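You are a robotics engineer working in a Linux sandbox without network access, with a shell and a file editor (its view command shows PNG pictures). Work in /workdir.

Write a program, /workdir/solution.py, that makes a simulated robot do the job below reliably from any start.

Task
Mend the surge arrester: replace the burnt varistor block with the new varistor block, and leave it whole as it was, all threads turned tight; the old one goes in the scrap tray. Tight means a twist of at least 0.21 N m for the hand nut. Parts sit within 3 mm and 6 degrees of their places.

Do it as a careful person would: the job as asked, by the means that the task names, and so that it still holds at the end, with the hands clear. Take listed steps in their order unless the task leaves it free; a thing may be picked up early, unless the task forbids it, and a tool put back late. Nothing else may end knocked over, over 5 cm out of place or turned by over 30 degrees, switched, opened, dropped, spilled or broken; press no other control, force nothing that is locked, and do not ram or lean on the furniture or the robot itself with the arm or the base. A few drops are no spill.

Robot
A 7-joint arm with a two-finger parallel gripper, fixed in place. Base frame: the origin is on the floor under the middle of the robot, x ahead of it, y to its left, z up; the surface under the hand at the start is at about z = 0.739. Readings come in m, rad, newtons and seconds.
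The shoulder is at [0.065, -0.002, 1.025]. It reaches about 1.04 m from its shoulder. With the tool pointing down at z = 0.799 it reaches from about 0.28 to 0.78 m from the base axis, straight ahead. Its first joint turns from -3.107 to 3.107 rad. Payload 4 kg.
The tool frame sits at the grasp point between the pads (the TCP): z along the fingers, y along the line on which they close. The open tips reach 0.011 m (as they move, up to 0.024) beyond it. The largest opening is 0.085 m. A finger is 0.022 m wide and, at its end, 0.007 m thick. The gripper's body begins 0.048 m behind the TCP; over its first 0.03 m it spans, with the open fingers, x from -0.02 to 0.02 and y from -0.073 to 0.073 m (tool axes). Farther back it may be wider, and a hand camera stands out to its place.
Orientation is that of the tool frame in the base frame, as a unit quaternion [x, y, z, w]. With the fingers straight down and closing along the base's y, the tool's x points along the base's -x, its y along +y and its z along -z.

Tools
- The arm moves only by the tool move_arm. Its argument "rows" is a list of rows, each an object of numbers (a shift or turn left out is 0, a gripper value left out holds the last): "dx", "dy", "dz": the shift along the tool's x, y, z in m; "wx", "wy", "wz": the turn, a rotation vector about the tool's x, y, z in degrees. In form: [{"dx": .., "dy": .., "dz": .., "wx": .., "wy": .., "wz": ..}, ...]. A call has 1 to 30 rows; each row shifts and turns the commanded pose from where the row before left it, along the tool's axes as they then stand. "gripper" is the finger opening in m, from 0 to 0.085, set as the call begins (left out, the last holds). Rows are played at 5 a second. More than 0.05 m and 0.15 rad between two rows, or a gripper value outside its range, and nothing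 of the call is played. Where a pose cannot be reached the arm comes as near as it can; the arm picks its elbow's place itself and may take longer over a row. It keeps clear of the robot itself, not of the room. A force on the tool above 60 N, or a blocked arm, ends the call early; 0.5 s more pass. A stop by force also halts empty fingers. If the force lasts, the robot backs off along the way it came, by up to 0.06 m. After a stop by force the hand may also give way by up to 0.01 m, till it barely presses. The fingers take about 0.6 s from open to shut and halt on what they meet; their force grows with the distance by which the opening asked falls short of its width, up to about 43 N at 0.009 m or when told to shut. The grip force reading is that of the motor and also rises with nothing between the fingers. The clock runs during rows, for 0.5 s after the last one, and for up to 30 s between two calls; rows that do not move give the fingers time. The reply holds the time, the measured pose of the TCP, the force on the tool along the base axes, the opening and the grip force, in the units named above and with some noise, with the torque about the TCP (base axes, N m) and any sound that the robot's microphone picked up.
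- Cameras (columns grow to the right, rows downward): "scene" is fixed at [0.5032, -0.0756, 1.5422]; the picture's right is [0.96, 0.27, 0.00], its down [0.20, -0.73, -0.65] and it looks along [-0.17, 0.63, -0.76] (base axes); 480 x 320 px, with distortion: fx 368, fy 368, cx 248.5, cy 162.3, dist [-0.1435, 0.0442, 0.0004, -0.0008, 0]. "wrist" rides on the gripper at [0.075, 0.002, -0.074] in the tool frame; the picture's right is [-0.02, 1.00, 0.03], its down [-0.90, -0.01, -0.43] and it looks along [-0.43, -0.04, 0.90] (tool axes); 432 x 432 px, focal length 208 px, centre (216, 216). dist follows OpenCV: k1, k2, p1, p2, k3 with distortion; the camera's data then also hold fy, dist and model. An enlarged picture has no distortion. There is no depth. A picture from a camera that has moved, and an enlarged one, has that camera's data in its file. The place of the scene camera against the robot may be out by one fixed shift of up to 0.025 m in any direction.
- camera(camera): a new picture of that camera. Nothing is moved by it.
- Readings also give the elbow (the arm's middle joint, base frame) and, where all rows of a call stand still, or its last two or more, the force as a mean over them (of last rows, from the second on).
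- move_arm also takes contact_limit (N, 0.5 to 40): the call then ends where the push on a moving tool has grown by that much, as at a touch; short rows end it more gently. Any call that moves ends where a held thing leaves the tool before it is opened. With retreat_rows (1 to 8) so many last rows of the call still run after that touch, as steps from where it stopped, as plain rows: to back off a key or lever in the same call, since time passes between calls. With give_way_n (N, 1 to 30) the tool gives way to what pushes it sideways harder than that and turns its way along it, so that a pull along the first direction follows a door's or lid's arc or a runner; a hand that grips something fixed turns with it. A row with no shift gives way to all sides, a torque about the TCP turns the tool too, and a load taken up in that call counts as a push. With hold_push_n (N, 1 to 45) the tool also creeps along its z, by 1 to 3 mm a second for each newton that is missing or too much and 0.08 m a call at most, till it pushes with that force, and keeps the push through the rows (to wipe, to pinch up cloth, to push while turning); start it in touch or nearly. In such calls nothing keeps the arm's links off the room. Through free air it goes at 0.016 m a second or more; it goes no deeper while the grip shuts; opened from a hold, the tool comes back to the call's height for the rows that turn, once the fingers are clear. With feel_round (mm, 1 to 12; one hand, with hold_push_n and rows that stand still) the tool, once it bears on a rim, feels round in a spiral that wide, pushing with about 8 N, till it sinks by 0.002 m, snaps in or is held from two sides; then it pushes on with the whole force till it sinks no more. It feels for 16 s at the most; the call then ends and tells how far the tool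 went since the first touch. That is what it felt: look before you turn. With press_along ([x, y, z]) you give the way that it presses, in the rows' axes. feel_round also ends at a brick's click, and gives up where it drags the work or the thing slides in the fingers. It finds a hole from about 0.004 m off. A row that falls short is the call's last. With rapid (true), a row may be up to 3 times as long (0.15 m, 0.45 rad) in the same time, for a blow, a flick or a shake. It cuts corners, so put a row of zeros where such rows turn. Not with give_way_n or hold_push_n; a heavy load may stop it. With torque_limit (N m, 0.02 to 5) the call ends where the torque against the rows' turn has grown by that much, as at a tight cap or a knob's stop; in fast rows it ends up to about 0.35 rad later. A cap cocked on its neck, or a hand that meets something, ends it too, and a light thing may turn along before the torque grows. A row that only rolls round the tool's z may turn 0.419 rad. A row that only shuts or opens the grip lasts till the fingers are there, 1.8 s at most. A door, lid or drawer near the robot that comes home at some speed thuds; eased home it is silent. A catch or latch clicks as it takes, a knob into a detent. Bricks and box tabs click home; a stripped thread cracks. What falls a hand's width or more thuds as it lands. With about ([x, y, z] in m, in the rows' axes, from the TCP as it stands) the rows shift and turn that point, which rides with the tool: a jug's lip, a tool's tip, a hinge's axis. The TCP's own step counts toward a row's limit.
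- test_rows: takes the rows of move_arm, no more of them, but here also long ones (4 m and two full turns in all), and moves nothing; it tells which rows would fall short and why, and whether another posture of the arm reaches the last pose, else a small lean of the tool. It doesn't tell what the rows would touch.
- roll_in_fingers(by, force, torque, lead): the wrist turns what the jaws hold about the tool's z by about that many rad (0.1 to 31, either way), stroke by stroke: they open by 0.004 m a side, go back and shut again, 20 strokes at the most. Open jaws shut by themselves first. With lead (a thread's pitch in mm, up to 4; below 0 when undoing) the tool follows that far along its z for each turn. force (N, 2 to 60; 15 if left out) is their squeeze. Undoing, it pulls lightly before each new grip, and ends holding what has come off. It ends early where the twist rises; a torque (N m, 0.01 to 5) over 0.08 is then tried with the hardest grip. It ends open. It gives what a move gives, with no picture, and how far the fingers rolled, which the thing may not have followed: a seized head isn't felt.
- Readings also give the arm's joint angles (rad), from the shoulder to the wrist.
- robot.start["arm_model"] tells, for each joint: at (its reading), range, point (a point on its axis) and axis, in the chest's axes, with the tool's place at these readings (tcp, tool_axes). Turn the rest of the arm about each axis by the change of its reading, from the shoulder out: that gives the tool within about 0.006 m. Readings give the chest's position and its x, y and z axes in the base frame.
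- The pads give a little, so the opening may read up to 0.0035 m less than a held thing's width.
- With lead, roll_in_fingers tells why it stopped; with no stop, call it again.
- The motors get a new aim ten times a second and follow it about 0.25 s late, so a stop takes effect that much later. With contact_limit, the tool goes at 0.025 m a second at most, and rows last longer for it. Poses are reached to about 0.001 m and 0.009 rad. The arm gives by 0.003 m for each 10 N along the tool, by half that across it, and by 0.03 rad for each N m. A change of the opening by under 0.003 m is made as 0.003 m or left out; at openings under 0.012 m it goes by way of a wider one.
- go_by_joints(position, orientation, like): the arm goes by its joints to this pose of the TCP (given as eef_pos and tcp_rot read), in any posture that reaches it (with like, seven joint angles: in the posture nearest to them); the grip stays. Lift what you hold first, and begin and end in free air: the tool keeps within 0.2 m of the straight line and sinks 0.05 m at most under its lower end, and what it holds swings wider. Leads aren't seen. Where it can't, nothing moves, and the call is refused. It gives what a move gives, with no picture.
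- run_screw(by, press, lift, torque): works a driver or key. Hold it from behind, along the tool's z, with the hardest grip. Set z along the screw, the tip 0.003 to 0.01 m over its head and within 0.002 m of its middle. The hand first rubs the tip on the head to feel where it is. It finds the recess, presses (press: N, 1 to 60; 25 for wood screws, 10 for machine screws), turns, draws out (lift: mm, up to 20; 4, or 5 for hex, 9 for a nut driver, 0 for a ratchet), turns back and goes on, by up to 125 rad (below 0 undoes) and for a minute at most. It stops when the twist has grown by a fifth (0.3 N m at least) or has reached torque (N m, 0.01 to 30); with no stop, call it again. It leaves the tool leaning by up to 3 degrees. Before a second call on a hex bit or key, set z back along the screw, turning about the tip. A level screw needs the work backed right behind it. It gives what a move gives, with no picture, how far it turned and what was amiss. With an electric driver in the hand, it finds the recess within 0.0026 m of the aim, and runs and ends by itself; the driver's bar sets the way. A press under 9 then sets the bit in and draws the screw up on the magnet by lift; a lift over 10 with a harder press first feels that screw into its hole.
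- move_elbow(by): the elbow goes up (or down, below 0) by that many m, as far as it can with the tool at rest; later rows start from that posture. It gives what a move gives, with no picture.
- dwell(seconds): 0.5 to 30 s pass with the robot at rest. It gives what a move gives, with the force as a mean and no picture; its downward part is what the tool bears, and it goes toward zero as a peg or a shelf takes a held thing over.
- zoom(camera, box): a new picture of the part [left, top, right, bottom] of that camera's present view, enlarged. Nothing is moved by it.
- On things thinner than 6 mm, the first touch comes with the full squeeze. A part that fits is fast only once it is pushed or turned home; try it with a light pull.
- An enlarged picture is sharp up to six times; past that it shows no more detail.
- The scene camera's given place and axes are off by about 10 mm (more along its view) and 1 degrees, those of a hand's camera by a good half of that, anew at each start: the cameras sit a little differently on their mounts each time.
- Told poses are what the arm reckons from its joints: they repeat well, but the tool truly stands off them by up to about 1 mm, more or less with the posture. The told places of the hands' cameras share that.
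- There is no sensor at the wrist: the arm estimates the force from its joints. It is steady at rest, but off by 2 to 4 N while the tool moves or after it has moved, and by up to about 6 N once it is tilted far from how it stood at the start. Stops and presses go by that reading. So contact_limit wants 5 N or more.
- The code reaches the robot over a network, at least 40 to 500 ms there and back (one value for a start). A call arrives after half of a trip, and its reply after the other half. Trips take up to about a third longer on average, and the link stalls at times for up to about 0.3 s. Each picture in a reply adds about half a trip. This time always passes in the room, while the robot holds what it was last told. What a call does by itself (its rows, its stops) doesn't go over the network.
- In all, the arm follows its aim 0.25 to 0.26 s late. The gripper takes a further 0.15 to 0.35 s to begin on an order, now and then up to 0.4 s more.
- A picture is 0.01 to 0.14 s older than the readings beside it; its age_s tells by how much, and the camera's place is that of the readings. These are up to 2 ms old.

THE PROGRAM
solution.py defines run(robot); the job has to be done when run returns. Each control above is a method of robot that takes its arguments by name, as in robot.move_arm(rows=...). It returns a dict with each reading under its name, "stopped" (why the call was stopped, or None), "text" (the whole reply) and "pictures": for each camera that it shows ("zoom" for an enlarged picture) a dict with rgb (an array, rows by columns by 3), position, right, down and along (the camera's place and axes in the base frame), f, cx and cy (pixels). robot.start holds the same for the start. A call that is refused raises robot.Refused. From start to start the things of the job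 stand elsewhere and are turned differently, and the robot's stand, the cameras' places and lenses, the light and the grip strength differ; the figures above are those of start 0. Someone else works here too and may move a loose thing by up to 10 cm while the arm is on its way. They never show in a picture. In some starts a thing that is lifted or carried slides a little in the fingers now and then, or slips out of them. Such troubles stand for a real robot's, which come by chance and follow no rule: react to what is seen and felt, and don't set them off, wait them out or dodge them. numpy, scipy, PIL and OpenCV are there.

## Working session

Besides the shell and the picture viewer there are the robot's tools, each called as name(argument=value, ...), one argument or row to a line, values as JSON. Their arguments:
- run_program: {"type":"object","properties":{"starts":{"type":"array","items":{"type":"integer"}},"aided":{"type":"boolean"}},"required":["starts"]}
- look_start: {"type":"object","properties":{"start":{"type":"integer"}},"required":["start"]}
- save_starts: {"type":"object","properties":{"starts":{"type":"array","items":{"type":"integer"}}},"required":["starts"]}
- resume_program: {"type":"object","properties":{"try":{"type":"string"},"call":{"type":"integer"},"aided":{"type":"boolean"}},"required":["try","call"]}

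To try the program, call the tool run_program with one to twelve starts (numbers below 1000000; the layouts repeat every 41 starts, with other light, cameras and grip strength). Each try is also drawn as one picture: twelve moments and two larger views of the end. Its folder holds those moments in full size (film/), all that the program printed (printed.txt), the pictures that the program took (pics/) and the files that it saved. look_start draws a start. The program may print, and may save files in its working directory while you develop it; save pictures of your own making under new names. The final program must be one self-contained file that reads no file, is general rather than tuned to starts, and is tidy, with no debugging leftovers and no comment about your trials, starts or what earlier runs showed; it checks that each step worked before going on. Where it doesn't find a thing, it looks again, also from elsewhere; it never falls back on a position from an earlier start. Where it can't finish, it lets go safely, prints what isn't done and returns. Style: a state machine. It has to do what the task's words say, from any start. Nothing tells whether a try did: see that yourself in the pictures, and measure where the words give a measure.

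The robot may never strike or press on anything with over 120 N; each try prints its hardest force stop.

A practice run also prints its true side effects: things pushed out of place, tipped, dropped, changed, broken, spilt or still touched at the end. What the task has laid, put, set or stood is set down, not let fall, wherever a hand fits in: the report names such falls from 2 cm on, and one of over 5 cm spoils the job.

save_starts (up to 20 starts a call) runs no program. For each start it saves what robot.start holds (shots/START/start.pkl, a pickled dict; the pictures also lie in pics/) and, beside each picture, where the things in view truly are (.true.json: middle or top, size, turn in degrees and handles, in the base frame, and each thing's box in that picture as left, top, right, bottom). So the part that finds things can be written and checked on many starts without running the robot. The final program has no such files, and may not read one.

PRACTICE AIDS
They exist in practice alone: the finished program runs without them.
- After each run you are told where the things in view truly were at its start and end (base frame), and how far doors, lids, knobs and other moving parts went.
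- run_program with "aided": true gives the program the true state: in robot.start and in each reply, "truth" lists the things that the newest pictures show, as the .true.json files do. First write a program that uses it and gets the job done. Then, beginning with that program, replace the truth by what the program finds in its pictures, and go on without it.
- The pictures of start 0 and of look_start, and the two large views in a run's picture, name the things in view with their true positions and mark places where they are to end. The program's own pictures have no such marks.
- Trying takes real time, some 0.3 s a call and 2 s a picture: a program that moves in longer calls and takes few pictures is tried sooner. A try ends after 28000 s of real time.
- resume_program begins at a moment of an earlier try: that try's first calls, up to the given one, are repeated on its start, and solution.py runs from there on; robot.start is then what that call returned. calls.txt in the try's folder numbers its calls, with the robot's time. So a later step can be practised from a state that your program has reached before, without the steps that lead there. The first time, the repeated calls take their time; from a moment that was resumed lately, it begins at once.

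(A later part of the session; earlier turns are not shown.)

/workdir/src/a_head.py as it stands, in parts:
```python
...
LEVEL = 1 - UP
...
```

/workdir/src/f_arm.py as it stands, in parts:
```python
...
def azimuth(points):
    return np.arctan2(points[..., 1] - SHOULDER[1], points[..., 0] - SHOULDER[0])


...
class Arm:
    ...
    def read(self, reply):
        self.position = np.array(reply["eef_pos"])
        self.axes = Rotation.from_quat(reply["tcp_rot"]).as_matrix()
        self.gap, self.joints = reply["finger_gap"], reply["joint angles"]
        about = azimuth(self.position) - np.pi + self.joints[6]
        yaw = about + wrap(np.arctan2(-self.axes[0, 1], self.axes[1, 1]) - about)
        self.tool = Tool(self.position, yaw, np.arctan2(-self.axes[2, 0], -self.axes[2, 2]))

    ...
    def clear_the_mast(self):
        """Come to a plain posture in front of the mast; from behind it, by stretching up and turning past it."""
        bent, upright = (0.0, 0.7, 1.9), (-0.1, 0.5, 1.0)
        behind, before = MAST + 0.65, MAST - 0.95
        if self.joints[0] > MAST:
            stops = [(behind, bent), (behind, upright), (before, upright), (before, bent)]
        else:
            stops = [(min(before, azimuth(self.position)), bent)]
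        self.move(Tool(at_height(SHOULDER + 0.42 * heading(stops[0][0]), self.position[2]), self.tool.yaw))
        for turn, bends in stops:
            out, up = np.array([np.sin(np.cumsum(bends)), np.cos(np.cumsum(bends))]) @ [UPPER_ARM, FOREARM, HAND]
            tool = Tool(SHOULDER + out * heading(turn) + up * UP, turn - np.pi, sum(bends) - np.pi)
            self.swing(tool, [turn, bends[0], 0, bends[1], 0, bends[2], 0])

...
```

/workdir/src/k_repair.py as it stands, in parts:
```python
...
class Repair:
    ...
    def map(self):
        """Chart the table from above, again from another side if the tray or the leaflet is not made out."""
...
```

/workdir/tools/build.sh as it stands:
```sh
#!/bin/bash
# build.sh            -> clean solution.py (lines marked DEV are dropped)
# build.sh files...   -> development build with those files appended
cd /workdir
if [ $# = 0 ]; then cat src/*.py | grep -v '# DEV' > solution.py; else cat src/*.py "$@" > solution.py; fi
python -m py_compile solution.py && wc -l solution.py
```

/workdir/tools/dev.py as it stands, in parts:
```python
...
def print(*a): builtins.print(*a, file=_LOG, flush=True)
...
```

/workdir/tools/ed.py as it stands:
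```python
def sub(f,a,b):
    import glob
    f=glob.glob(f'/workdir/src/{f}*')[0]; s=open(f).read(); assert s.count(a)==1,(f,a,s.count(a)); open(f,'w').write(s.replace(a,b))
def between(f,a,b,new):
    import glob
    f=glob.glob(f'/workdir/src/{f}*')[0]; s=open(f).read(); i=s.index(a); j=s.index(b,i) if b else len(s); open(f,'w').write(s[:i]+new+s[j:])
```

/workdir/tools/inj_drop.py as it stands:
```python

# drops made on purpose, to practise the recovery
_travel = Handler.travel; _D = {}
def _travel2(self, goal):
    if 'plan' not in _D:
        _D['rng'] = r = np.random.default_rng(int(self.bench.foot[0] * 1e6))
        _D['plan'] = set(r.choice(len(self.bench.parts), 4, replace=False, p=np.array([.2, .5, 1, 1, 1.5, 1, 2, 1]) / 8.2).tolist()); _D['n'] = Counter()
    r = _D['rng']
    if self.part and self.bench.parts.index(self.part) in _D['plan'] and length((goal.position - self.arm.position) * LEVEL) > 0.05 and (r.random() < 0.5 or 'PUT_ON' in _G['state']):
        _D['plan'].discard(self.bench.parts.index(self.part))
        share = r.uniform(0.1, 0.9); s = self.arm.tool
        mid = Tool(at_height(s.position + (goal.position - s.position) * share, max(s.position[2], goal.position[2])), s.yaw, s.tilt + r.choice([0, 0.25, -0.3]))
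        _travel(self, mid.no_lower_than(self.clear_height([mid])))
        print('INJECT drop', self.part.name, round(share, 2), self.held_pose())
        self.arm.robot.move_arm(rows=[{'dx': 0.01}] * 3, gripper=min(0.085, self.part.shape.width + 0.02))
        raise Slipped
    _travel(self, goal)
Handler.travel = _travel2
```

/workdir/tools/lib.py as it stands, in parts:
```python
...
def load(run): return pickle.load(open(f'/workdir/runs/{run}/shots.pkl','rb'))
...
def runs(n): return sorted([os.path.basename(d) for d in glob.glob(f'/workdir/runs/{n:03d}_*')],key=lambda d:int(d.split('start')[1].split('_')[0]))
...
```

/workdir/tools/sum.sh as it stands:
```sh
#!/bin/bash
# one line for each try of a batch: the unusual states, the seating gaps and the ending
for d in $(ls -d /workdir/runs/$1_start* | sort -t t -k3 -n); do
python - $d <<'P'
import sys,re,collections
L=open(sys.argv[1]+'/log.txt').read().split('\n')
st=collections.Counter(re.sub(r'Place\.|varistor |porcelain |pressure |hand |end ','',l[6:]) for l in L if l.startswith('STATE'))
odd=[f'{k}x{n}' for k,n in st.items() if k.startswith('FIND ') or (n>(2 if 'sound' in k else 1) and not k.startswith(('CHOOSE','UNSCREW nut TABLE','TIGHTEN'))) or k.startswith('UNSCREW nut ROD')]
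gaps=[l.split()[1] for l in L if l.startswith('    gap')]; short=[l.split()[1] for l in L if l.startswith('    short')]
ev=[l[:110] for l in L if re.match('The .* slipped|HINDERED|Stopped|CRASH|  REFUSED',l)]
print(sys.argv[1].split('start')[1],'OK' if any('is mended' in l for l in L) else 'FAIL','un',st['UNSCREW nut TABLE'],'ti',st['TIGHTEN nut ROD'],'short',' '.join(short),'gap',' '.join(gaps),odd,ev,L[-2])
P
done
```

run_program(
  starts=[141,346,136,138,140,164,165,167,168,169,170,171],
  aided=true,
)

```text
start 141: the program ran to its end; ended at 744 s after 213 calls; force stops 0; side effects: none; picture: runs/021_start141/film.png
truly, at the start (base frame, m): varistor block middle [0.139, 0.501, 0.745], turned 67.0 degrees; porcelain housing middle [0.018, 0.609, 0.802], turned -6.0 degrees; end plate middle [0.018, 0.609, 0.847], turned -6.0 degrees; hand nut middle [0.018, 0.609, 0.864], turned 88.0 degrees; scrap tray top [0.346, 0.585, 0.737], turned 18.0 degrees
truly, at the end (base frame, m): porcelain housing middle [0.018, 0.609, 0.802], turned -7.0 degrees; end plate middle [0.017, 0.609, 0.847], turned -7.0 degrees; hand nut middle [0.018, 0.609, 0.861], turned -66.0 degrees; burnt varistor block middle [0.347, 0.585, 0.749], turned -21.0 degrees; scrap tray top [0.346, 0.585, 0.737], turned 18.0 degrees; scrap tray middle [0.346, 0.585, 0.748], turned 18.0 degrees

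start 346: the program ran to its end; ended at 724 s after 210 calls; force stops 0; side effects: none; picture: runs/021_start346/film.png
truly, at the start (base frame, m): varistor block middle [0.139, 0.501, 0.745], turned 67.0 degrees; porcelain housing middle [0.018, 0.609, 0.802], turned -6.0 degrees; end plate middle [0.018, 0.609, 0.847], turned -6.0 degrees; hand nut middle [0.018, 0.609, 0.864], turned 88.0 degrees; scrap tray top [0.346, 0.585, 0.737], turned 18.0 degrees
truly, at the end (base frame, m): porcelain housing middle [0.018, 0.609, 0.802], turned -6.0 degrees; end plate middle [0.018, 0.609, 0.847], turned -11.0 degrees; hand nut middle [0.018, 0.609, 0.861], turned -72.0 degrees; burnt varistor block middle [0.348, 0.586, 0.749], turned -21.0 degrees; scrap tray top [0.346, 0.585, 0.737], turned 18.0 degrees; scrap tray middle [0.346, 0.585, 0.748], turned 18.0 degrees

start 136: the program ran to its end; ended at 844 s after 237 calls; force stops 0; side effects: none; picture: runs/021_start136/film.png
truly, at the start (base frame, m): varistor block middle [0.53, 0.037, 0.754], turned -146.0 degrees; porcelain housing middle [0.629, 0.122, 0.817], turned -82.0 degrees; end plate middle [0.629, 0.122, 0.867], turned -82.0 degrees; hand nut middle [0.629, 0.122, 0.883], turned -82.0 degrees; scrap tray top [0.679, -0.052, 0.746], turned -99.0 degrees
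truly, at the end (base frame, m): porcelain housing middle [0.628, 0.12, 0.817], turned -83.0 degrees; end plate middle [0.628, 0.121, 0.867], turned -81.0 degrees; hand nut middle [0.629, 0.122, 0.882], turned -15.0 degrees; burnt varistor block middle [0.681, -0.052, 0.758], turned -84.0 degrees; scrap tray top [0.679, -0.052, 0.746], turned -99.0 degrees; scrap tray middle [0.679, -0.052, 0.756], turned -99.0 degrees; leaflet middle [0.882, 0.076, 0.884], turned -82.0 degrees

start 138: the program ran to its end; ended at 711 s after 233 calls; force stops 0; side effects: none; picture: runs/021_start138/film.png
truly, at the start (base frame, m): varistor block middle [0.559, 0.131, 0.744], turned -12.0 degrees; porcelain housing middle [0.417, 0.461, 0.802], turned -46.0 degrees; end plate middle [0.417, 0.461, 0.849], turned -46.0 degrees; hand nut middle [0.417, 0.461, 0.864], turned 179.0 degrees; scrap tray top [0.673, 0.208, 0.736], turned -50.0 degrees; scrap tray middle [0.673, 0.208, 0.747], turned -50.0 degrees
truly, at the end (base frame, m): porcelain housing middle [0.416, 0.461, 0.802], turned -46.0 degrees; end plate middle [0.417, 0.461, 0.849], turned -47.0 degrees; hand nut middle [0.417, 0.461, 0.863], turned -9.0 degrees; burnt varistor block middle [0.677, 0.211, 0.748], turned -87.0 degrees; scrap tray top [0.673, 0.208, 0.736], turned -50.0 degrees; scrap tray middle [0.673, 0.208, 0.747], turned -50.0 degrees

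start 140: the program ran to its end; ended at 656 s after 203 calls; force stops 0; side effects: none; picture: runs/021_start140/film.png
truly, at the start (base frame, m): varistor block middle [0.535, 0.351, 0.748], turned 132.0 degrees; porcelain housing middle [0.432, 0.437, 0.807], turned -45.0 degrees; end plate middle [0.432, 0.437, 0.855], turned -45.0 degrees; hand nut middle [0.432, 0.437, 0.87], turned 112.0 degrees; scrap tray top [0.638, 0.2, 0.74], turned -85.0 degrees
truly, at the end (base frame, m): porcelain housing middle [0.431, 0.437, 0.807], turned -46.0 degrees; end plate middle [0.433, 0.436, 0.854], turned -45.0 degrees; hand nut middle [0.432, 0.437, 0.869], turned -30.0 degrees; burnt varistor block middle [0.644, 0.2, 0.752], turned -76.0 degrees; scrap tray top [0.638, 0.2, 0.74], turned -85.0 degrees; scrap tray middle [0.638, 0.2, 0.752], turned -85.0 degrees

start 164: the program ran to its end; ended at 675 s after 218 calls; force stops 0; side effects: none; picture: runs/021_start164/film.png
truly, at the start (base frame, m): varistor block middle [0.408, 0.442, 0.751], turned -158.0 degrees; porcelain housing middle [0.331, 0.532, 0.807], turned -41.0 degrees; end plate middle [0.331, 0.532, 0.853], turned -41.0 degrees; hand nut middle [0.331, 0.532, 0.869], turned -28.0 degrees; scrap tray top [0.584, 0.378, 0.743], turned -34.0 degrees; scrap tray middle [0.584, 0.378, 0.754], turned -34.0 degrees
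truly, at the end (base frame, m): porcelain housing middle [0.33, 0.533, 0.807], turned -40.0 degrees; end plate middle [0.331, 0.533, 0.853], turned -41.0 degrees; hand nut middle [0.331, 0.532, 0.867], turned 53.0 degrees; burnt varistor block middle [0.585, 0.381, 0.755], turned -128.0 degrees; scrap tray top [0.584, 0.378, 0.743], turned -34.0 degrees; scrap tray middle [0.584, 0.378, 0.754], turned -34.0 degrees

start 165: the program ran to its end; ended at 838 s after 237 calls; force stops 0; side effects: none; picture: runs/021_start165/film.png
truly, at the start (base frame, m): varistor block middle [0.349, 0.461, 0.75], turned -31.0 degrees; porcelain housing middle [0.286, 0.566, 0.809], turned -39.0 degrees; end plate middle [0.286, 0.566, 0.856], turned -39.0 degrees; hand nut middle [0.286, 0.566, 0.873], turned 115.0 degrees; scrap tray top [0.468, 0.341, 0.742], turned 170.0 degrees; scrap tray middle [0.468, 0.341, 0.753], turned 170.0 degrees
truly, at the end (base frame, m): porcelain housing middle [0.286, 0.566, 0.809], turned -40.0 degrees; end plate middle [0.287, 0.566, 0.856], turned -39.0 degrees; hand nut middle [0.286, 0.566, 0.871], turned 20.0 degrees; burnt varistor block middle [0.472, 0.343, 0.754], turned -67.0 degrees; scrap tray top [0.468, 0.341, 0.742], turned 170.0 degrees; scrap tray middle [0.468, 0.341, 0.754], turned 170.0 degrees

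start 167: the program ran to its end; ended at 875 s after 238 calls; force stops 0; side effects: none; picture: runs/021_start167/film.png
truly, at the start (base frame, m): varistor block middle [0.415, 0.647, 0.741], turned -39.0 degrees; porcelain housing middle [0.347, 0.6, 0.796], turned -41.0 degrees; end plate middle [0.347, 0.6, 0.841], turned -41.0 degrees; hand nut middle [0.347, 0.6, 0.855], turned -41.0 degrees; scrap tray top [0.513, 0.398, 0.734], turned -54.0 degrees; scrap tray middle [0.513, 0.398, 0.745], turned -54.0 degrees
truly, at the end (base frame, m): porcelain housing middle [0.346, 0.6, 0.796], turned -41.0 degrees; end plate middle [0.347, 0.6, 0.841], turned -41.0 degrees; hand nut middle [0.347, 0.6, 0.855], turned -95.0 degrees; burnt varistor block middle [0.516, 0.4, 0.745], turned -87.0 degrees; scrap tray top [0.513, 0.398, 0.734], turned -54.0 degrees; scrap tray middle [0.513, 0.398, 0.745], turned -54.0 degrees

start 168: the program ran to its end; ended at 682 s after 204 calls; force stops 0; side effects: none; picture: runs/021_start168/film.png
truly, at the start (base frame, m): varistor block middle [0.481, -0.376, 0.758], turned -19.0 degrees; porcelain housing middle [0.642, -0.081, 0.817], turned -102.0 degrees; end plate middle [0.642, -0.081, 0.864], turned -102.0 degrees; hand nut middle [0.642, -0.081, 0.881], turned 77.0 degrees; scrap tray top [0.52, -0.208, 0.75], turned -130.0 degrees
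truly, at the end (base frame, m): porcelain housing middle [0.643, -0.08, 0.817], turned -103.0 degrees; end plate middle [0.643, -0.081, 0.864], turned -102.0 degrees; hand nut middle [0.642, -0.081, 0.879], turned -154.0 degrees; burnt varistor block middle [0.523, -0.21, 0.762], turned -111.0 degrees; scrap tray top [0.52, -0.208, 0.75], turned -130.0 degrees; scrap tray middle [0.52, -0.208, 0.762], turned -130.0 degrees

start 169: the program ran to its end; ended at 950 s after 240 calls; force stops 0; side effects: none; picture: runs/021_start169/film.png
truly, at the start (base frame, m): varistor block middle [0.632, -0.043, 0.762], turned -121.0 degrees; porcelain housing middle [0.63, 0.142, 0.825], turned -85.0 degrees; end plate middle [0.63, 0.142, 0.876], turned -85.0 degrees; hand nut middle [0.63, 0.142, 0.892], turned -85.0 degrees; scrap tray top [0.636, -0.187, 0.753], turned 11.0 degrees; scrap tray middle [0.636, -0.187, 0.764], turned 11.0 degrees
truly, at the end (base frame, m): porcelain housing middle [0.631, 0.144, 0.825], turned -85.0 degrees; end plate middle [0.63, 0.143, 0.876], turned -87.0 degrees; hand nut middle [0.63, 0.142, 0.892], turned -143.0 degrees; burnt varistor block middle [0.637, -0.187, 0.766], turned -118.0 degrees; scrap tray top [0.636, -0.187, 0.753], turned 11.0 degrees; scrap tray middle [0.636, -0.187, 0.764], turned 11.0 degrees

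start 170: the program ran to its end; ended at 875 s after 247 calls; force stops 0; side effects: none; picture: runs/021_start170/film.png
truly, at the start (base frame, m): varistor block middle [0.482, -0.012, 0.762], turned -40.0 degrees; porcelain housing middle [0.591, 0.025, 0.822], turned -96.0 degrees; end plate middle [0.591, 0.025, 0.871], turned -96.0 degrees; hand nut middle [0.591, 0.025, 0.886], turned -96.0 degrees; scrap tray top [0.542, -0.231, 0.754], turned -28.0 degrees; scrap tray middle [0.542, -0.231, 0.766], turned -28.0 degrees
truly, at the end (base frame, m): porcelain housing middle [0.591, 0.024, 0.822], turned -97.0 degrees; end plate middle [0.591, 0.025, 0.871], turned -96.0 degrees; hand nut middle [0.591, 0.025, 0.886], turned -48.0 degrees; burnt varistor block middle [0.544, -0.236, 0.766], turned -126.0 degrees; scrap tray top [0.542, -0.231, 0.754], turned -28.0 degrees; scrap tray middle [0.542, -0.231, 0.766], turned -28.0 degrees

start 171: the program ran to its end; ended at 920 s after 284 calls; force stops 0; side effects: none; picture: runs/021_start171/film.png
truly, at the start (base frame, m): varistor block middle [0.492, 0.307, 0.749], turned 0.0 degrees; porcelain housing middle [0.336, 0.505, 0.81], turned -40.0 degrees; end plate middle [0.336, 0.505, 0.86], turned -40.0 degrees; hand nut middle [0.336, 0.505, 0.876], turned -40.0 degrees; scrap tray top [0.316, 0.363, 0.74], turned -31.0 degrees; scrap tray middle [0.316, 0.363, 0.752], turned -31.0 degrees
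truly, at the end (base frame, m): porcelain housing middle [0.335, 0.505, 0.81], turned -38.0 degrees; end plate middle [0.336, 0.505, 0.86], turned -42.0 degrees; hand nut middle [0.336, 0.505, 0.876], turned -83.0 degrees; burnt varistor block middle [0.317, 0.363, 0.753], turned -69.0 degrees; scrap tray top [0.316, 0.363, 0.74], turned -31.0 degrees; scrap tray middle [0.316, 0.363, 0.752], turned -31.0 degrees
```

```bash
cd /workdir && N=$(ls runs | tail -1 | cut -c1-3); tools/sum.sh $N; for k in 141 346; do head -10 runs/${N}_start$k/log.txt | sed 's/ F \[.*\] g / /' | cut -c1-200; done
```

```text
136 OK un 4 ti 3 short 0.2 -0.1 0.7 0.1 -0.1 8.0 gap 0.3 -0.3 -0.0 -0.2 0.5 0.1 [] [] CPU 42
138 OK un 3 ti 3 short -0.0 -0.1 -0.0 -0.6 0.6 5.3 gap 0.2 -0.3 0.2 -0.1 0.3 -0.1 [] [] CPU 41
140 OK un 3 ti 3 short -0.5 0.1 -0.6 0.4 7.2 gap -0.4 0.2 -0.4 0.2 -0.5 [] [] CPU 37
141 OK un 3 ti 4 short -0.6 0.1 -1.0 -0.1 7.2 gap -1.1 -0.3 -1.0 -0.4 -0.5 [] ['  REFUSED go_by_joints it found no way there; nothing moved', '  REFUSED go_by_joints it found no way there; nothing moved'] CPU 37
164 OK un 3 ti 3 short -0.3 -0.2 -0.7 -0.1 5.3 gap -1.0 -0.5 -0.7 0.0 -0.2 ['PICK_UP disc RODx2', 'FIND disc RODx1'] [] CPU 43
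165 OK un 3 ti 4 short -0.1 -0.7 0.3 -0.8 -0.3 8.4 gap -0.5 -0.5 -0.4 -1.1 0.1 -0.7 [] [] CPU 42
167 OK un 4 ti 3 short -0.3 0.1 -0.0 -0.7 0.5 6.6 gap 0.2 -0.5 0.2 -0.9 0.4 0.0 [] [] CPU 39
168 OK un 3 ti 3 short 0.3 0.7 -0.8 0.7 7.8 gap -0.4 0.7 -0.4 0.8 -0.2 [] [] CPU 33
169 OK un 4 ti 4 short 0.1 -0.1 -0.1 -0.5 -0.1 8.6 gap -0.2 -0.8 0.3 -0.6 0.1 -0.5 [] [] CPU 43
170 OK un 4 ti 3 short -0.2 -0.2 -0.2 0.2 0.1 7.4 gap -0.7 -0.3 -0.1 -0.1 -0.0 -0.6 ['PICK_UP disc RODx2', 'FIND disc RODx1'] [] CPU 50
171 OK un 4 ti 4 short 0.1 -0.4 -0.3 -0.2 -0.2 0.5 8.0 gap -0.1 -0.1 -0.3 -0.1 -0.9 -0.2 -0.7 ['PICK_UP new block RODx2', 'FIND new block RODx1'] [] CPU 53
346 OK un 3 ti 4 short 0.1 0.5 -0.0 0.6 7.6 gap -0.6 0.5 -0.2 -0.0 0.1 [] ['  REFUSED go_by_joints it found no way there; nothing moved', '  REFUSED go_by_joints it found no way there; nothing moved'] CPU 36
STATE SURVEY  None
  2 move_arm 1 {'gripper': 0.085} t 1.1 p [-0.2217, 0.3037, 1.148] 0.0853 q [2.4, 0.24, 0.12, 1.25, -0.03, 1.65, 0.86]  
  REFUSED go_by_joints it found no way there; nothing moved
  4 move_arm 7  t 3.8 p [-0.337, 0.1368, 1.1483] 0.0853 q [2.76, 0.26, -0.07, 1.23, 0.02, 1.66, 0.32]  
  5 go_by_joints 0  t 6.0 p [-0.2827, 0.1177, 1.4215] 0.0853 q [2.68, 0.01, -0.13, 0.69, 0.0, 1.91, 0.0]  
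  6 go_by_joints 0  t 9.5 p [-0.3045, 0.126, 1.7854] 0.0853 q [2.64, -0.1, -0.08, 0.5, -0.12, 1.0, 0.04]  
  7 go_by_joints 0  t 14.1 p [0.196, 0.3611, 1.7858] 0.0853 q [1.26, -0.1, 0.04, 0.51, 0.01, 0.99, -0.0]  
  8 go_by_joints 0  t 17.5 p [0.1877, 0.3393, 1.4209] 0.0853 q [1.18, 0.0, -0.02, 0.69, -0.01, 1.91, 0.0]  
  REFUSED go_by_joints it found no way there; nothing moved
  9 move_arm 29  t 24.1 p [-0.0146, 0.5197, 1.1336] 0.0853 q [1.41, 0.53, -0.68, 0.98, 0.4, 1.65, 2.45]  
STATE SURVEY  None
  2 move_arm 1 {'gripper': 0.085} t 1.1 p [-0.114, 0.3587, 1.1146] 0.0853 q [1.3, 0.35, -1.05, 1.39, 0.31, 1.57, 0.82]  
  REFUSED go_by_joints it found no way there; nothing moved
  4 move_arm 10  t 4.5 p [0.2085, 0.3925, 1.1149] 0.0853 q [0.57, 0.39, -0.99, 1.32, 0.33, 1.59, 1.63]  
  5 go_by_joints 0  t 10.0 p [0.1878, 0.3384, 1.4208] 0.0853 q [1.0, 0.01, -0.22, 0.69, 0.0, 1.9, 0.01]  
  REFUSED go_by_joints it found no way there; nothing moved
  6 move_arm 29  t 13.9 p [0.0787, 0.4405, 1.2793] 0.0853 q [1.18, 0.41, -0.45, 0.62, -0.04, 2.05, 1.21]  ['out of reach, approached as far as the arm can: row 15 (row 15: joint 6 at its end (1 is at 
  7 pic 0 inf
STATE MEASURE  None
  8 move_arm 11  t 17.1 p [0.0735, 0.6073, 0.946] 0.0853 q [1.37, 0.83, -0.43, 0.98, 0.31, 1.39, 1.49]  
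```

```bash
cd /workdir && python - <<'P'
import sys; sys.path.insert(0,'tools')
from ed import *
sub('f',"bent, upright = (0.0, 0.7, 1.9), (-0.1, 0.5, 1.0)","plain, raised, upright = (0.4, 1.3, 1.4), (0.0, 0.7, 1.9), (-0.1, 0.5, 1.0)    # shoulder, elbow, wrist")
sub('f',"stops = [(behind, bent), (behind, upright), (before, upright), (before, bent)]","stops = [(behind, raised), (behind, upright), (before, upright), (before, raised), (before, plain)]")
sub('f',"azimuth(self.position)), bent)]","azimuth(self.position)), plain)]")
P
cat > tools/t24.py <<'P'
exec(open('/workdir/tools/lib.py').read())
for n in map(int,sys.argv[1:]):
  for k in runs(n):
    sh=load(k); g=lambda s,nm:[np.array(t['centre']) for t in s['truth'] or [] if t['name']==nm]
    h0=[g(s,'porcelain housing') for s in sh if g(s,'porcelain housing')][0][0]
    S=[s for s in sh if s['tag']=='PUT_ON porcelain housing']
    if not S: continue
    R=S[-1]['R']; e=[s for s in sh if g(s,'porcelain housing')][-1]
    f=lambda s:np.round(((g(s,'porcelain housing')[0]-h0)*LEVEL@R)[:2]*1000,1)
    print(k[9:],'held',f(S[-2]),'released',f(S[-1]),'end',f(e),'tilt',round(np.arccos(-R[2,2]),2))
P
python tools/t24.py 16 21; grep -A14 "STATE PUT_ON porc" runs/021_start136/log.txt | cut -c1-150
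```

```text
124 held [0. 0.] released [-0.1  1. ] end [-0.1  1. ] tilt 0.01
126 held [1.  0.2] released [1.  0.2] end [1.  0.2] tilt 0.0
128 held [0.7 0.7] released [0.7 0.7] end [0.7 0.7] tilt 0.0
130 held [ 2. -1.] released [0. 0.] end [0. 0.] tilt 0.01
132 held [ 1.  -0.1] released [-0.9  1.1] end [-0.9  1.1] tilt 0.01
133 held [ 0.1 -1. ] released [1.  0.1] end [1.  0.1] tilt 0.01
134 held [0.3 1. ] released [1.3 0.7] end [1.3 0.7] tilt 0.01
135 held [0.9 0.5] released [ 1.4 -0.4] end [ 1.4 -0.4] tilt 0.01
137 held [ 0.9 -0.4] released [1.3 0.5] end [1.3 0.5] tilt 0.01
139 held [0.2 1. ] released [0. 0.] end [0. 0.] tilt 0.0
142 held [0. 0.] released [0.9 1.1] end [0.9 1.1] tilt 0.0
136 held [ 0.7 -0.7] released [ 0.7 -0.7] end [-0.8 -2.1] tilt 0.0
138 held [ 1.  -0.1] released [ 1.  -0.1] end [ 1.  -0.1] tilt 0.01
140 held [-0.2 -1. ] released [ 1.  -0.2] end [ 1.  -0.2] tilt 0.0
141 held [0. 0.] released [0. 0.] end [0. 0.] tilt 0.01
164 held [0.9 1.1] released [0.9 1.1] end [0.9 1.1] tilt 0.0
165 held [ 1.1 -0.8] released [0. 0.] end [0. 0.] tilt 0.01
167 held [1.  0.1] released [1.  0.1] end [1.  0.1] tilt 0.0
168 held [ 1.3 -0.6] released [0.6 1.3] end [0.6 1.3] tilt 0.0
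169 held [ 0.7 -0.7] released [0.7 2.1] end [0.7 2.1] tilt 0.0
170 held [-0.3 -1.4] released [-0.8 -0.5] end [-0.8 -0.5] tilt 0.01
171 held [0. 0.] released [1. 0.] end [1. 0.] tilt 0.0
346 held [ 1.4 -0.3] released [0. 0.] end [0. 0.] tilt 0.01
STATE PUT_ON porcelain housing Place.ROD
  187 move_arm 16  t 571.2 p [0.6287, 0.1212, 0.9936] F [-0.6, -0.4, -0.8] g 0.0468 q [-0.02, 0.75, -0.52, 1.0, 0.35, 1.46, 1.89]  
  188 pic 56 0.06551587499999979
    hold [-0.1067  0.2995  0.0004] 0.59 [-0.0557  0.3146  0.1038] 0.003 0.59
  189 move_arm 2  t 572.7 p [0.6288, 0.1215, 0.9837] F [-0.1, -1.3, -1.6] g 0.0468 q [-0.02, 0.76, -0.52, 1.02, 0.35, 1.44, 1.88]  
  190 move_arm 30 {'contact_limit': 7} t 579.3 p [0.6282, 0.1217, 0.8641] F [-0.8, -0.2, -3.6] g 0.0468 q [-0.03, 0.86, -0.48, 1.23, 0.4, 1.14, 1.82] 
  191 move_arm 3 {'contact_limit': 7} t 580.6 p [0.6288, 0.1217, 0.8612] F [0.4, -0.2, -1.1] g 0.0468 q [-0.03, 0.86, -0.48, 1.23, 0.4, 1.14, 1.82] st
    short 0.1 of 113.6 Stance(tool=Tool(position=array([0.629 , 0.1215, 0.8611]), yaw=np.float64(-0.8364796974612323), tilt=np.float64(-0.000624339559
  192 move_arm 1 {'gripper': 0.067} t 582.0 p [0.6288, 0.1217, 0.8612] F [0.6, -0.3, -1.0] g 0.0668 q [-0.03, 0.86, -0.48, 1.23, 0.4, 1.14, 1.82]  
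  193 move_arm 4  t 583.5 p [0.629, 0.1219, 0.901] F [-1.9, 0.7, 0.0] g 0.0668 q [-0.03, 0.82, -0.5, 1.18, 0.38, 1.23, 1.84]  
  194 pic 57 0.06551587499999979
    confirm porcelain housing [ 0.0181  0.4076 -0.2024] 0.62 0.45
    gap -0.2
STATE CHOOSE porcelain housing Place.ROD
STATE PICK_UP end plate Place.ROD
```

```bash
cd /workdir && tools/build.sh tools/dev.py tools/inj_drop.py
```

```text
1545 solution.py
```

run_program(
  starts=[15,51,172,174,175,176,177,178,180,183],
  aided=true,
)

```text
start 15: the program ran to its end; ended at 774 s after 261 calls; force stops 0; side effects: sa housing on the floor; picture: runs/022_start15/film.png
truly, at the start (base frame, m): varistor block middle [0.559, 0.131, 0.744], turned -12.0 degrees; porcelain housing middle [0.417, 0.461, 0.802], turned -46.0 degrees; end plate middle [0.417, 0.461, 0.849], turned -46.0 degrees; hand nut middle [0.417, 0.461, 0.864], turned 179.0 degrees; scrap tray top [0.673, 0.208, 0.736], turned -50.0 degrees
truly, at the end (base frame, m): varistor block middle [0.417, 0.461, 0.773], turned -46.0 degrees; varistor block middle [0.416, 0.461, 0.797], turned -82.0 degrees; varistor block middle [0.416, 0.461, 0.82], turned -23.0 degrees; pressure disc middle [0.417, 0.461, 0.837], turned -46.0 degrees; end plate middle [0.527, 0.349, 0.738], turned -62.0 degrees; hand nut middle [0.268, 0.412, 0.741], turned 12.0 degrees; burnt varistor block middle [0.675, 0.209, 0.748], turned 33.0 degrees; scrap tray top [0.673, 0.208, 0.736], turned -50.0 degrees; scrap tray middle [0.673, 0.208, 0.747], turned -50.0 degrees; leaflet middle [0.586, 0.668, 0.873], turned -48.0 degrees

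start 51: the program ran to its end; ended at 544 s after 180 calls; force stops 0; side effects: sa disc on the floor; picture: runs/022_start51/film.png
truly, at the start (base frame, m): varistor block middle [0.187, 0.394, 0.761], turned 117.0 degrees; porcelain housing middle [0.273, 0.523, 0.818], turned -43.0 degrees; end plate middle [0.273, 0.523, 0.864], turned -43.0 degrees; hand nut middle [0.273, 0.523, 0.878], turned -43.0 degrees; scrap tray top [0.448, 0.382, 0.753], turned -13.0 degrees; scrap tray middle [0.448, 0.382, 0.765], turned -13.0 degrees
truly, at the end (base frame, m): varistor block middle [0.273, 0.523, 0.789], turned -43.0 degrees; varistor block middle [0.187, 0.394, 0.761], turned 117.0 degrees; varistor block middle [0.273, 0.523, 0.835], turned -43.0 degrees; porcelain housing middle [0.062, 0.557, 0.789], turned -22.0 degrees; end plate middle [0.118, 0.491, 0.755], turned -78.0 degrees; hand nut middle [0.134, 0.59, 0.758], turned -34.0 degrees; burnt varistor block middle [0.273, 0.523, 0.812], turned -43.0 degrees; scrap tray top [0.448, 0.382, 0.753], turned -13.0 degrees; scrap tray middle [0.448, 0.382, 0.765], turned -13.0 degrees; leaflet middle [0.465, 0.672, 0.878], turned -40.0 degrees

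start 172: the program ran to its end; ended at 930 s after 332 calls; force stops 0; side effects: sa nut on the floor; picture: runs/022_start172/film.png
truly, at the start (base frame, m): varistor block middle [0.542, -0.084, 0.757], turned 46.0 degrees; porcelain housing middle [0.642, 0.188, 0.819], turned -76.0 degrees; end plate middle [0.642, 0.188, 0.869], turned -76.0 degrees; hand nut middle [0.642, 0.188, 0.884], turned -76.0 degrees; scrap tray top [0.65, -0.032, 0.749], turned -77.0 degrees
truly, at the end (base frame, m): porcelain housing middle [0.643, 0.189, 0.819], turned -80.0 degrees; end plate middle [0.642, 0.188, 0.869], turned -76.0 degrees; burnt varistor block middle [0.653, -0.035, 0.761], turned -108.0 degrees; scrap tray top [0.65, -0.032, 0.749], turned -77.0 degrees; scrap tray middle [0.65, -0.032, 0.76], turned -77.0 degrees; leaflet middle [0.864, 0.269, 0.884], turned -75.0 degrees

start 174: the program ran to its end; ended at 562 s after 129 calls; force stops 0; side effects: sa nut on the floor; picture: runs/022_start174/film.png
truly, at the start (base frame, m): varistor block middle [0.187, 0.394, 0.761], turned 117.0 degrees; porcelain housing middle [0.272, 0.523, 0.818], turned -43.0 degrees; end plate middle [0.272, 0.523, 0.864], turned -43.0 degrees; hand nut middle [0.272, 0.523, 0.878], turned -43.0 degrees; scrap tray top [0.448, 0.383, 0.753], turned -13.0 degrees
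truly, at the end (base frame, m): varistor block middle [0.187, 0.394, 0.761], turned 117.0 degrees; porcelain housing middle [0.272, 0.523, 0.818], turned -43.0 degrees; end plate middle [0.272, 0.523, 0.864], turned -43.0 degrees; scrap tray top [0.448, 0.383, 0.753], turned -13.0 degrees; scrap tray middle [0.448, 0.383, 0.765], turned -13.0 degrees; leaflet middle [0.465, 0.672, 0.878], turned -40.0 degrees

start 175: the program ran to its end; ended at 548 s after 131 calls; force stops 0; side effects: none; picture: runs/022_start175/film.png
truly, at the start (base frame, m): varistor block middle [0.352, 0.248, 0.748], turned 34.0 degrees; porcelain housing middle [0.441, 0.354, 0.805], turned -55.0 degrees; end plate middle [0.441, 0.354, 0.85], turned -55.0 degrees; hand nut middle [0.441, 0.354, 0.865], turned 133.0 degrees; scrap tray top [0.572, 0.238, 0.741], turned -103.0 degrees; scrap tray middle [0.572, 0.238, 0.752], turned -103.0 degrees
truly, at the end (base frame, m): varistor block middle [0.441, 0.354, 0.777], turned -55.0 degrees; varistor block middle [0.352, 0.248, 0.748], turned 34.0 degrees; varistor block middle [0.441, 0.354, 0.822], turned -55.0 degrees; pressure disc middle [0.441, 0.354, 0.839], turned -55.0 degrees; porcelain housing middle [0.119, 0.711, 0.764], turned 147.0 degrees; end plate middle [0.299, 0.428, 0.743], turned -33.0 degrees; hand nut middle [0.458, 0.526, 0.751], turned 6.0 degrees; burnt varistor block middle [0.441, 0.354, 0.799], turned -55.0 degrees; scrap tray top [0.572, 0.238, 0.741], turned -103.0 degrees; scrap tray middle [0.572, 0.238, 0.752], turned -103.0 degrees; leaflet middle [0.602, 0.561, 0.867], turned -51.0 degrees; proving unit power switch middle [0.866, 0.598, 0.911], turned to -18.0 degrees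 (shut -18.0, open 18.0)
truly, parts that move: proving unit power switch turns from -18 (shut) to 18 (open) degrees: -18 at the start, -18 to -18 on the way, -18 at the end

start 176: the program ran to its end; ended at 335 s after 67 calls; force stops 0; side effects: the hand isn't clear of sa nut; picture: runs/022_start176/film.png
truly, at the start (base frame, m): varistor block middle [0.607, -0.074, 0.744], turned -168.0 degrees; porcelain housing middle [0.664, 0.002, 0.8], turned -90.0 degrees; end plate middle [0.664, 0.002, 0.846], turned -90.0 degrees; hand nut middle [0.664, 0.002, 0.86], turned 42.0 degrees; scrap tray top [0.698, -0.261, 0.737], turned -87.0 degrees; scrap tray middle [0.698, -0.261, 0.748], turned -87.0 degrees
truly, at the end (base frame, m): varistor block middle [0.607, -0.074, 0.744], turned -168.0 degrees; porcelain housing middle [0.664, 0.002, 0.8], turned -90.0 degrees; end plate middle [0.664, 0.002, 0.846], turned -90.0 degrees; hand nut middle [0.523, 0.079, 0.741], turned 123.0 degrees; scrap tray top [0.698, -0.261, 0.737], turned -87.0 degrees; leaflet middle [0.89, 0.075, 0.869], turned -96.0 degrees; scrap tray middle [0.698, -0.261, 0.748], turned -87.0 degrees

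start 177: the program ran to its end; ended at 737 s after 242 calls; force stops 0; side effects: sa block2 on the floor; picture: runs/022_start177/film.png
truly, at the start (base frame, m): varistor block middle [0.53, 0.037, 0.754], turned -146.0 degrees; porcelain housing middle [0.629, 0.122, 0.817], turned -82.0 degrees; end plate middle [0.629, 0.122, 0.867], turned -82.0 degrees; hand nut middle [0.629, 0.122, 0.883], turned -82.0 degrees; scrap tray top [0.679, -0.052, 0.746], turned -99.0 degrees
truly, at the end (base frame, m): varistor block middle [0.629, 0.122, 0.786], turned -82.0 degrees; varistor block middle [0.271, -0.254, 0.014], turned 59.0 degrees; varistor block middle [0.536, -0.158, 0.754], turned -112.0 degrees; pressure disc middle [0.516, -0.08, 0.748], turned -104.0 degrees; porcelain housing middle [0.517, 0.309, 0.785], turned -61.0 degrees; end plate middle [0.48, 0.191, 0.748], turned -77.0 degrees; hand nut middle [0.592, 0.278, 0.751], turned -66.0 degrees; burnt varistor block middle [0.683, -0.052, 0.758], turned -69.0 degrees; scrap tray top [0.679, -0.052, 0.746], turned -99.0 degrees; scrap tray middle [0.679, -0.052, 0.756], turned -99.0 degrees; leaflet middle [0.882, 0.076, 0.884], turned -82.0 degrees

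start 178: the program ran to its end; ended at 393 s after 70 calls; force stops 0; side effects: none; picture: runs/022_start178/film.png
truly, at the start (base frame, m): varistor block middle [0.639, 0.457, 0.747], turned 115.0 degrees; porcelain housing middle [0.571, 0.399, 0.803], turned -58.0 degrees; end plate middle [0.571, 0.399, 0.849], turned -58.0 degrees; hand nut middle [0.571, 0.399, 0.863], turned -58.0 degrees; scrap tray top [0.559, 0.203, 0.739], turned 101.0 degrees; scrap tray middle [0.559, 0.203, 0.75], turned 101.0 degrees
truly, at the end (base frame, m): varistor block middle [0.639, 0.457, 0.747], turned 115.0 degrees; porcelain housing middle [0.571, 0.399, 0.803], turned -58.0 degrees; end plate middle [0.571, 0.399, 0.849], turned -58.0 degrees; hand nut middle [0.402, 0.28, 0.744], turned -53.0 degrees; scrap tray top [0.559, 0.202, 0.739], turned 101.0 degrees; scrap tray middle [0.559, 0.202, 0.75], turned 101.0 degrees; leaflet middle [0.813, 0.487, 0.872], turned -54.0 degrees

start 180: the program ran to its end; ended at 568 s after 120 calls; force stops 0; side effects: sa nut on the floor; picture: runs/022_start180/film.png
truly, at the start (base frame, m): varistor block middle [0.512, 0.184, 0.747], turned -160.0 degrees; porcelain housing middle [0.488, 0.48, 0.808], turned -56.0 degrees; end plate middle [0.488, 0.48, 0.858], turned -56.0 degrees; hand nut middle [0.488, 0.48, 0.874], turned 42.0 degrees; scrap tray top [0.612, 0.37, 0.739], turned -42.0 degrees
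truly, at the end (base frame, m): varistor block middle [0.512, 0.184, 0.747], turned -160.0 degrees; porcelain housing middle [0.488, 0.48, 0.808], turned -56.0 degrees; end plate middle [0.488, 0.48, 0.858], turned -56.0 degrees; scrap tray top [0.612, 0.37, 0.739], turned -42.0 degrees; scrap tray middle [0.612, 0.37, 0.751], turned -42.0 degrees

start 183: the program ran to its end; ended at 760 s after 245 calls; force stops 0; side effects: sa block1 on the floor; sa nut on the floor; sa disc was dropped, not set down; sa housing was dropped, not set down; sa block1 was dropped, not set down; picture: runs/022_start183/film.png
truly, at the start (base frame, m): varistor block middle [0.276, 0.338, 0.76], turned -126.0 degrees; porcelain housing middle [0.317, 0.513, 0.822], turned -42.0 degrees; end plate middle [0.317, 0.513, 0.872], turned -42.0 degrees; hand nut middle [0.317, 0.513, 0.889], turned -104.0 degrees; scrap tray top [0.446, 0.302, 0.752], turned -171.0 degrees; scrap tray middle [0.446, 0.302, 0.764], turned -171.0 degrees; leaflet middle [0.561, 0.597, 0.877], turned -28.0 degrees
truly, at the end (base frame, m): varistor block middle [0.276, 0.338, 0.76], turned -126.0 degrees; varistor block middle [0.458, 0.454, 0.76], turned -57.0 degrees; pressure disc middle [0.054, 0.601, 0.754], turned 33.0 degrees; porcelain housing middle [0.101, 0.503, 0.791], turned 14.0 degrees; end plate middle [0.17, 0.577, 0.754], turned -26.0 degrees; burnt varistor block middle [0.317, 0.513, 0.791], turned -42.0 degrees; scrap tray top [0.446, 0.302, 0.752], turned -171.0 degrees; scrap tray middle [0.446, 0.302, 0.764], turned -171.0 degrees; leaflet middle [0.561, 0.597, 0.877], turned -28.0 degrees
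```

```bash
cd /workdir && N=$(ls runs | tail -1 | cut -c1-3); tools/sum.sh $N | sed -E "s/short.*gap/gap/; s/The ([a-z ]*) slipped out of the fingers./\1/g; s/'(PICK_UP|LIFT|SET_DOWN|PUT_ON) [a-z ]* [A-Z]*x[23]', //g"
```

```text
15 FAIL un 3 ti 0 gap -0.2 -0.4 -0.0 ['FIND new block RODx1', 'FIND housing RODx1'] ['new varistor block', 'porcelain housing', 'Stopped, as the porcelain housing was not found. Not done: the porcelain housing is not fitted; the end plate '] CPU 188
51 FAIL un 3 ti 0 gap  ['FIND plate TABLEx1', 'FIND disc TABLEx1'] ['end plate', 'pressure disc', 'Stopped, as the pressure disc was not found. Not done: the burnt block is not in the scrap tray; the pressure '] CPU 110
172 FAIL un 3 ti 0 gap -0.4 -0.4 -0.3 -0.9 0.1 ['FIND disc RODx1', 'FIND housing RODx1', 'FIND nut RODx1'] ['pressure disc', 'porcelain housing', 'hand nut', 'Stopped, as the hand nut was not found. Not done: the hand nut is not fitted.'] CPU 208
174 FAIL un 3 ti 0 gap  ['FIND nut TABLEx1'] ['hand nut', 'Stopped, as the hand nut was not found. Not done: the burnt block is not in the scrap tray; the hand nut is no'] CPU 199
175 FAIL un 3 ti 0 gap  ['FIND housing TABLEx1'] ['porcelain housing', 'Stopped, as the porcelain housing was not found. Not done: the burnt block is not in the scrap tray; the porce'] CPU 185
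176 FAIL un 3 ti 0 gap  ['SET_DOWN nut TABLEx13', 'FIND nut TABLEx1'] ['hand nut', 'Stopped, as the step SET_DOWN keeps failing. Not done: the burnt block is not in the scrap tray; the hand nut '] CPU 34
177 FAIL un 4 ti 0 gap  ['FIND plate TABLEx2', 'FIND new block RODx1'] ['end plate', 'end plate', 'new varistor block', 'Stopped, as the new varistor block was not found. Not done: the new varistor block is not fitted; the sound va'] CPU 144
178 FAIL un 4 ti 0 gap  ['SET_DOWN nut TABLEx13', 'FIND nut TABLEx1'] ['hand nut', 'Stopped, as the step SET_DOWN keeps failing. Not done: the burnt block is not in the scrap tray; the hand nut '] CPU 38
180 FAIL un 4 ti 0 gap  ['FIND nut TABLEx1'] ['hand nut', 'Stopped, as the hand nut was not found. Not done: the burnt block is not in the scrap tray; the hand nut is no'] CPU 153
183 FAIL un 2 ti 0 gap  ['FIND housing TABLEx1', 'FIND disc TABLEx1', 'FIND sound block TABLEx1'] ['porcelain housing', 'pressure disc', 'sound varistor block', 'Stopped, as the sound varistor block was not found. Not done: the burnt block is not in the scrap tray; the so'] CPU 179
```

```bash
cd /workdir && grep INJECT runs/014*/log.txt runs/022*/log.txt | sed -E 's/runs\/|\/log.txt:INJECT drop|Pose\(centre=array|axis=array|[()]//g' | cut -c1-120; grep -A9 INJECT runs/022_start174/log.txt | sed 's/ q \[[^]]*\]//' | cut -c1-200
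```

```text
014_start15 hand nut 0.64 [0.3241, 0.4271, 0.8944], [-0.0007, -0.0027,  1.    ]
014_start16 end plate 0.6 [0.4423, 0.3941, 0.8983], [-0.0039,  0.0029,  1.    ]
014_start16 new varistor block 0.86 [0.4933, 0.4313, 0.9114], [-0.1989,  0.1479,  0.9688]
014_start17 hand nut 0.67 [0.3559, 0.5045, 0.9002], [-0.0025,  0.0006,  1.    ]
014_start17 new varistor block 0.39 [0.4951, 0.3841, 0.9047], [ 0.0006, -0.0007,  1.    ]
014_start17 end plate 0.2 [0.2991, 0.417 , 0.8989], [0.2924, 0.0126, 0.9562]
014_start18 new varistor block 0.38 [0.0942, 0.5407, 0.8959], [0.0004, 0.0011, 1.    ]
014_start18 pressure disc 0.19 [0.1413, 0.5961, 0.8912], [-0.0005,  0.0054,  1.    ]
014_start18 end plate 0.42 [-0.0321,  0.5403,  0.8912], [-0.174 , -0.1723,  0.9695]
014_start19 porcelain housing 0.41 [0.2409, 0.51  , 0.9534], [-0.2497, -0.0126,  0.9682]
014_start19 pressure disc 0.74 [0.1248, 0.5767, 0.9146], [-0.2477, -0.0131,  0.9687]
014_start19 end plate 0.16 [0.1856, 0.5573, 0.915 ], [0.0004, 0.0047, 1.    ]
014_start19 hand nut 0.81 [0.2853, 0.4988, 0.9195], [0.291 , 0.0748, 0.9538]
014_start41 pressure disc 0.72 [0.2946, 0.4294, 0.8952], [0.2925, 0.0178, 0.9561]
014_start41 end plate 0.14 [0.1924, 0.5143, 0.895 ], [-0.0016, -0.0064,  1.    ]
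014_start41 hand nut 0.65 [0.2902, 0.5018, 0.8986], [-0.0016, -0.0021,  1.    ]
014_start45 hand nut 0.88 [0.6532, 0.0583, 0.9139], [-0.2448,  0.0254,  0.9693]
014_start45 end plate 0.82 [0.5439, 0.0004, 0.9053], [-0.0953,  0.2223,  0.9703]
014_start45 burnt varistor block 0.25 [ 0.6114, -0.114 ,  0.9124], [0.0001, 0.0013, 1.    ]
014_start45 new varistor block 0.66 [ 0.5861, -0.1841,  0.9135], [0.0544, 0.2406, 0.9691]
014_start51 new varistor block 0.66 [0.2473, 0.4786, 0.9149], [-0.2455, -0.0215,  0.9692]
014_start51 end plate 0.47 [0.1908, 0.5058, 0.9055], [ 0.0026, -0.0053,  1.    ]
022_start15 new varistor block 0.43 [0.4989, 0.2684, 0.9004], [-0.173 ,  0.1718,  0.9698]
022_start15 porcelain housing 0.62 [0.3403, 0.485 , 0.9259], [ 0.0065, -0.0046,  1.    ]
022_start172 pressure disc 0.59 [0.5647, 0.2172, 0.9135], [0.0007, 0.0015, 1.    ]
022_start172 porcelain housing 0.52 [0.5716, 0.265 , 0.9506], [ 0.0021, -0.0021,  1.    ]
022_start172 hand nut 0.3 [0.5474, 0.1386, 0.918 ], [ 0.1982, -0.2179,  0.9556]
022_start174 hand nut 0.3 [0.2298, 0.5444, 0.9084], [ 0.0057, -0.0016,  1.    ]
022_start175 porcelain housing 0.52 [0.3618, 0.4376, 0.9243], [0., 0., 1.]
022_start176 hand nut 0.75 [0.5567, 0.0242, 0.8915], [-0.0021,  0.006 ,  1.    ]
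022_start177 end plate 0.58 [0.5414, 0.1617, 0.9098], [ 0.0057, -0.0011,  1.    ]
022_start177 new varistor block 0.63 [0.5942, 0.0872, 0.9202], [-0.1469,  0.2033,  0.968 ]
022_start178 hand nut 0.72 [0.4727, 0.3603, 0.8958], [ 0.002 , -0.0028,  1.    ]
022_start180 hand nut 0.79 [0.3859, 0.4124, 0.9078], [0.2335, 0.1764, 0.9562]
022_start183 porcelain housing 0.7 [0.178 , 0.5039, 0.9531], [-0.2419, -0.0169,  0.9701]
022_start183 pressure disc 0.73 [0.125 , 0.5758, 0.914 ], [ 0.0023, -0.0038,  1.    ]
022_start183 sound varistor block 0.34 [0.2877, 0.4821, 0.9217], [0.0019, 0.0009, 1.    ]
022_start51 end plate 0.36 [0.2119, 0.51  , 0.9052], [0.2927, 0.0368, 0.9555]
022_start51 pressure disc 0.17 [0.2677, 0.497 , 0.9079], [0.2947, 0.042 , 0.9547]
INJECT drop hand nut 0.3 Pose(centre=array([0.2298, 0.5444, 0.9084]), axis=array([ 0.0057, -0.0016,  1.    ]))
  50 move_arm 3 {'gripper': np.float64(0.047)} t 266.0 p [0.2234, 0.5151, 0.9271] F [0.3, 3.0, -0.4] g 0.0476  ['heard: thud']
The hand nut slipped out of the fingers.
  51 move_arm 1 {'gripper': 0.041} t 267.3 p [0.2235, 0.5149, 0.9268] F [0.3, 2.8, -0.4] g 0.0416  ['heard: thud']
STATE FIND hand nut Place.TABLE
  52 move_arm 2  t 268.4 p [0.2235, 0.5149, 0.9268] F [0.5, 2.9, -0.2] g 0.0416  
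  53 move_arm 1 {'gripper': 0.085} t 269.9 p [0.2235, 0.5149, 0.9268] F [0.4, 2.9, -0.3] g 0.0848  
  54 move_arm 30  t 276.7 p [0.1993, 0.5011, 0.9759] F [-0.3, 2.3, 0.7] g 0.0848  
  55 move_arm 26  t 282.6 p [0.185, 0.51, 1.0166] F [-1.1, 2.6, 0.5] g 0.0848  
  56 pic 18 0.15
```

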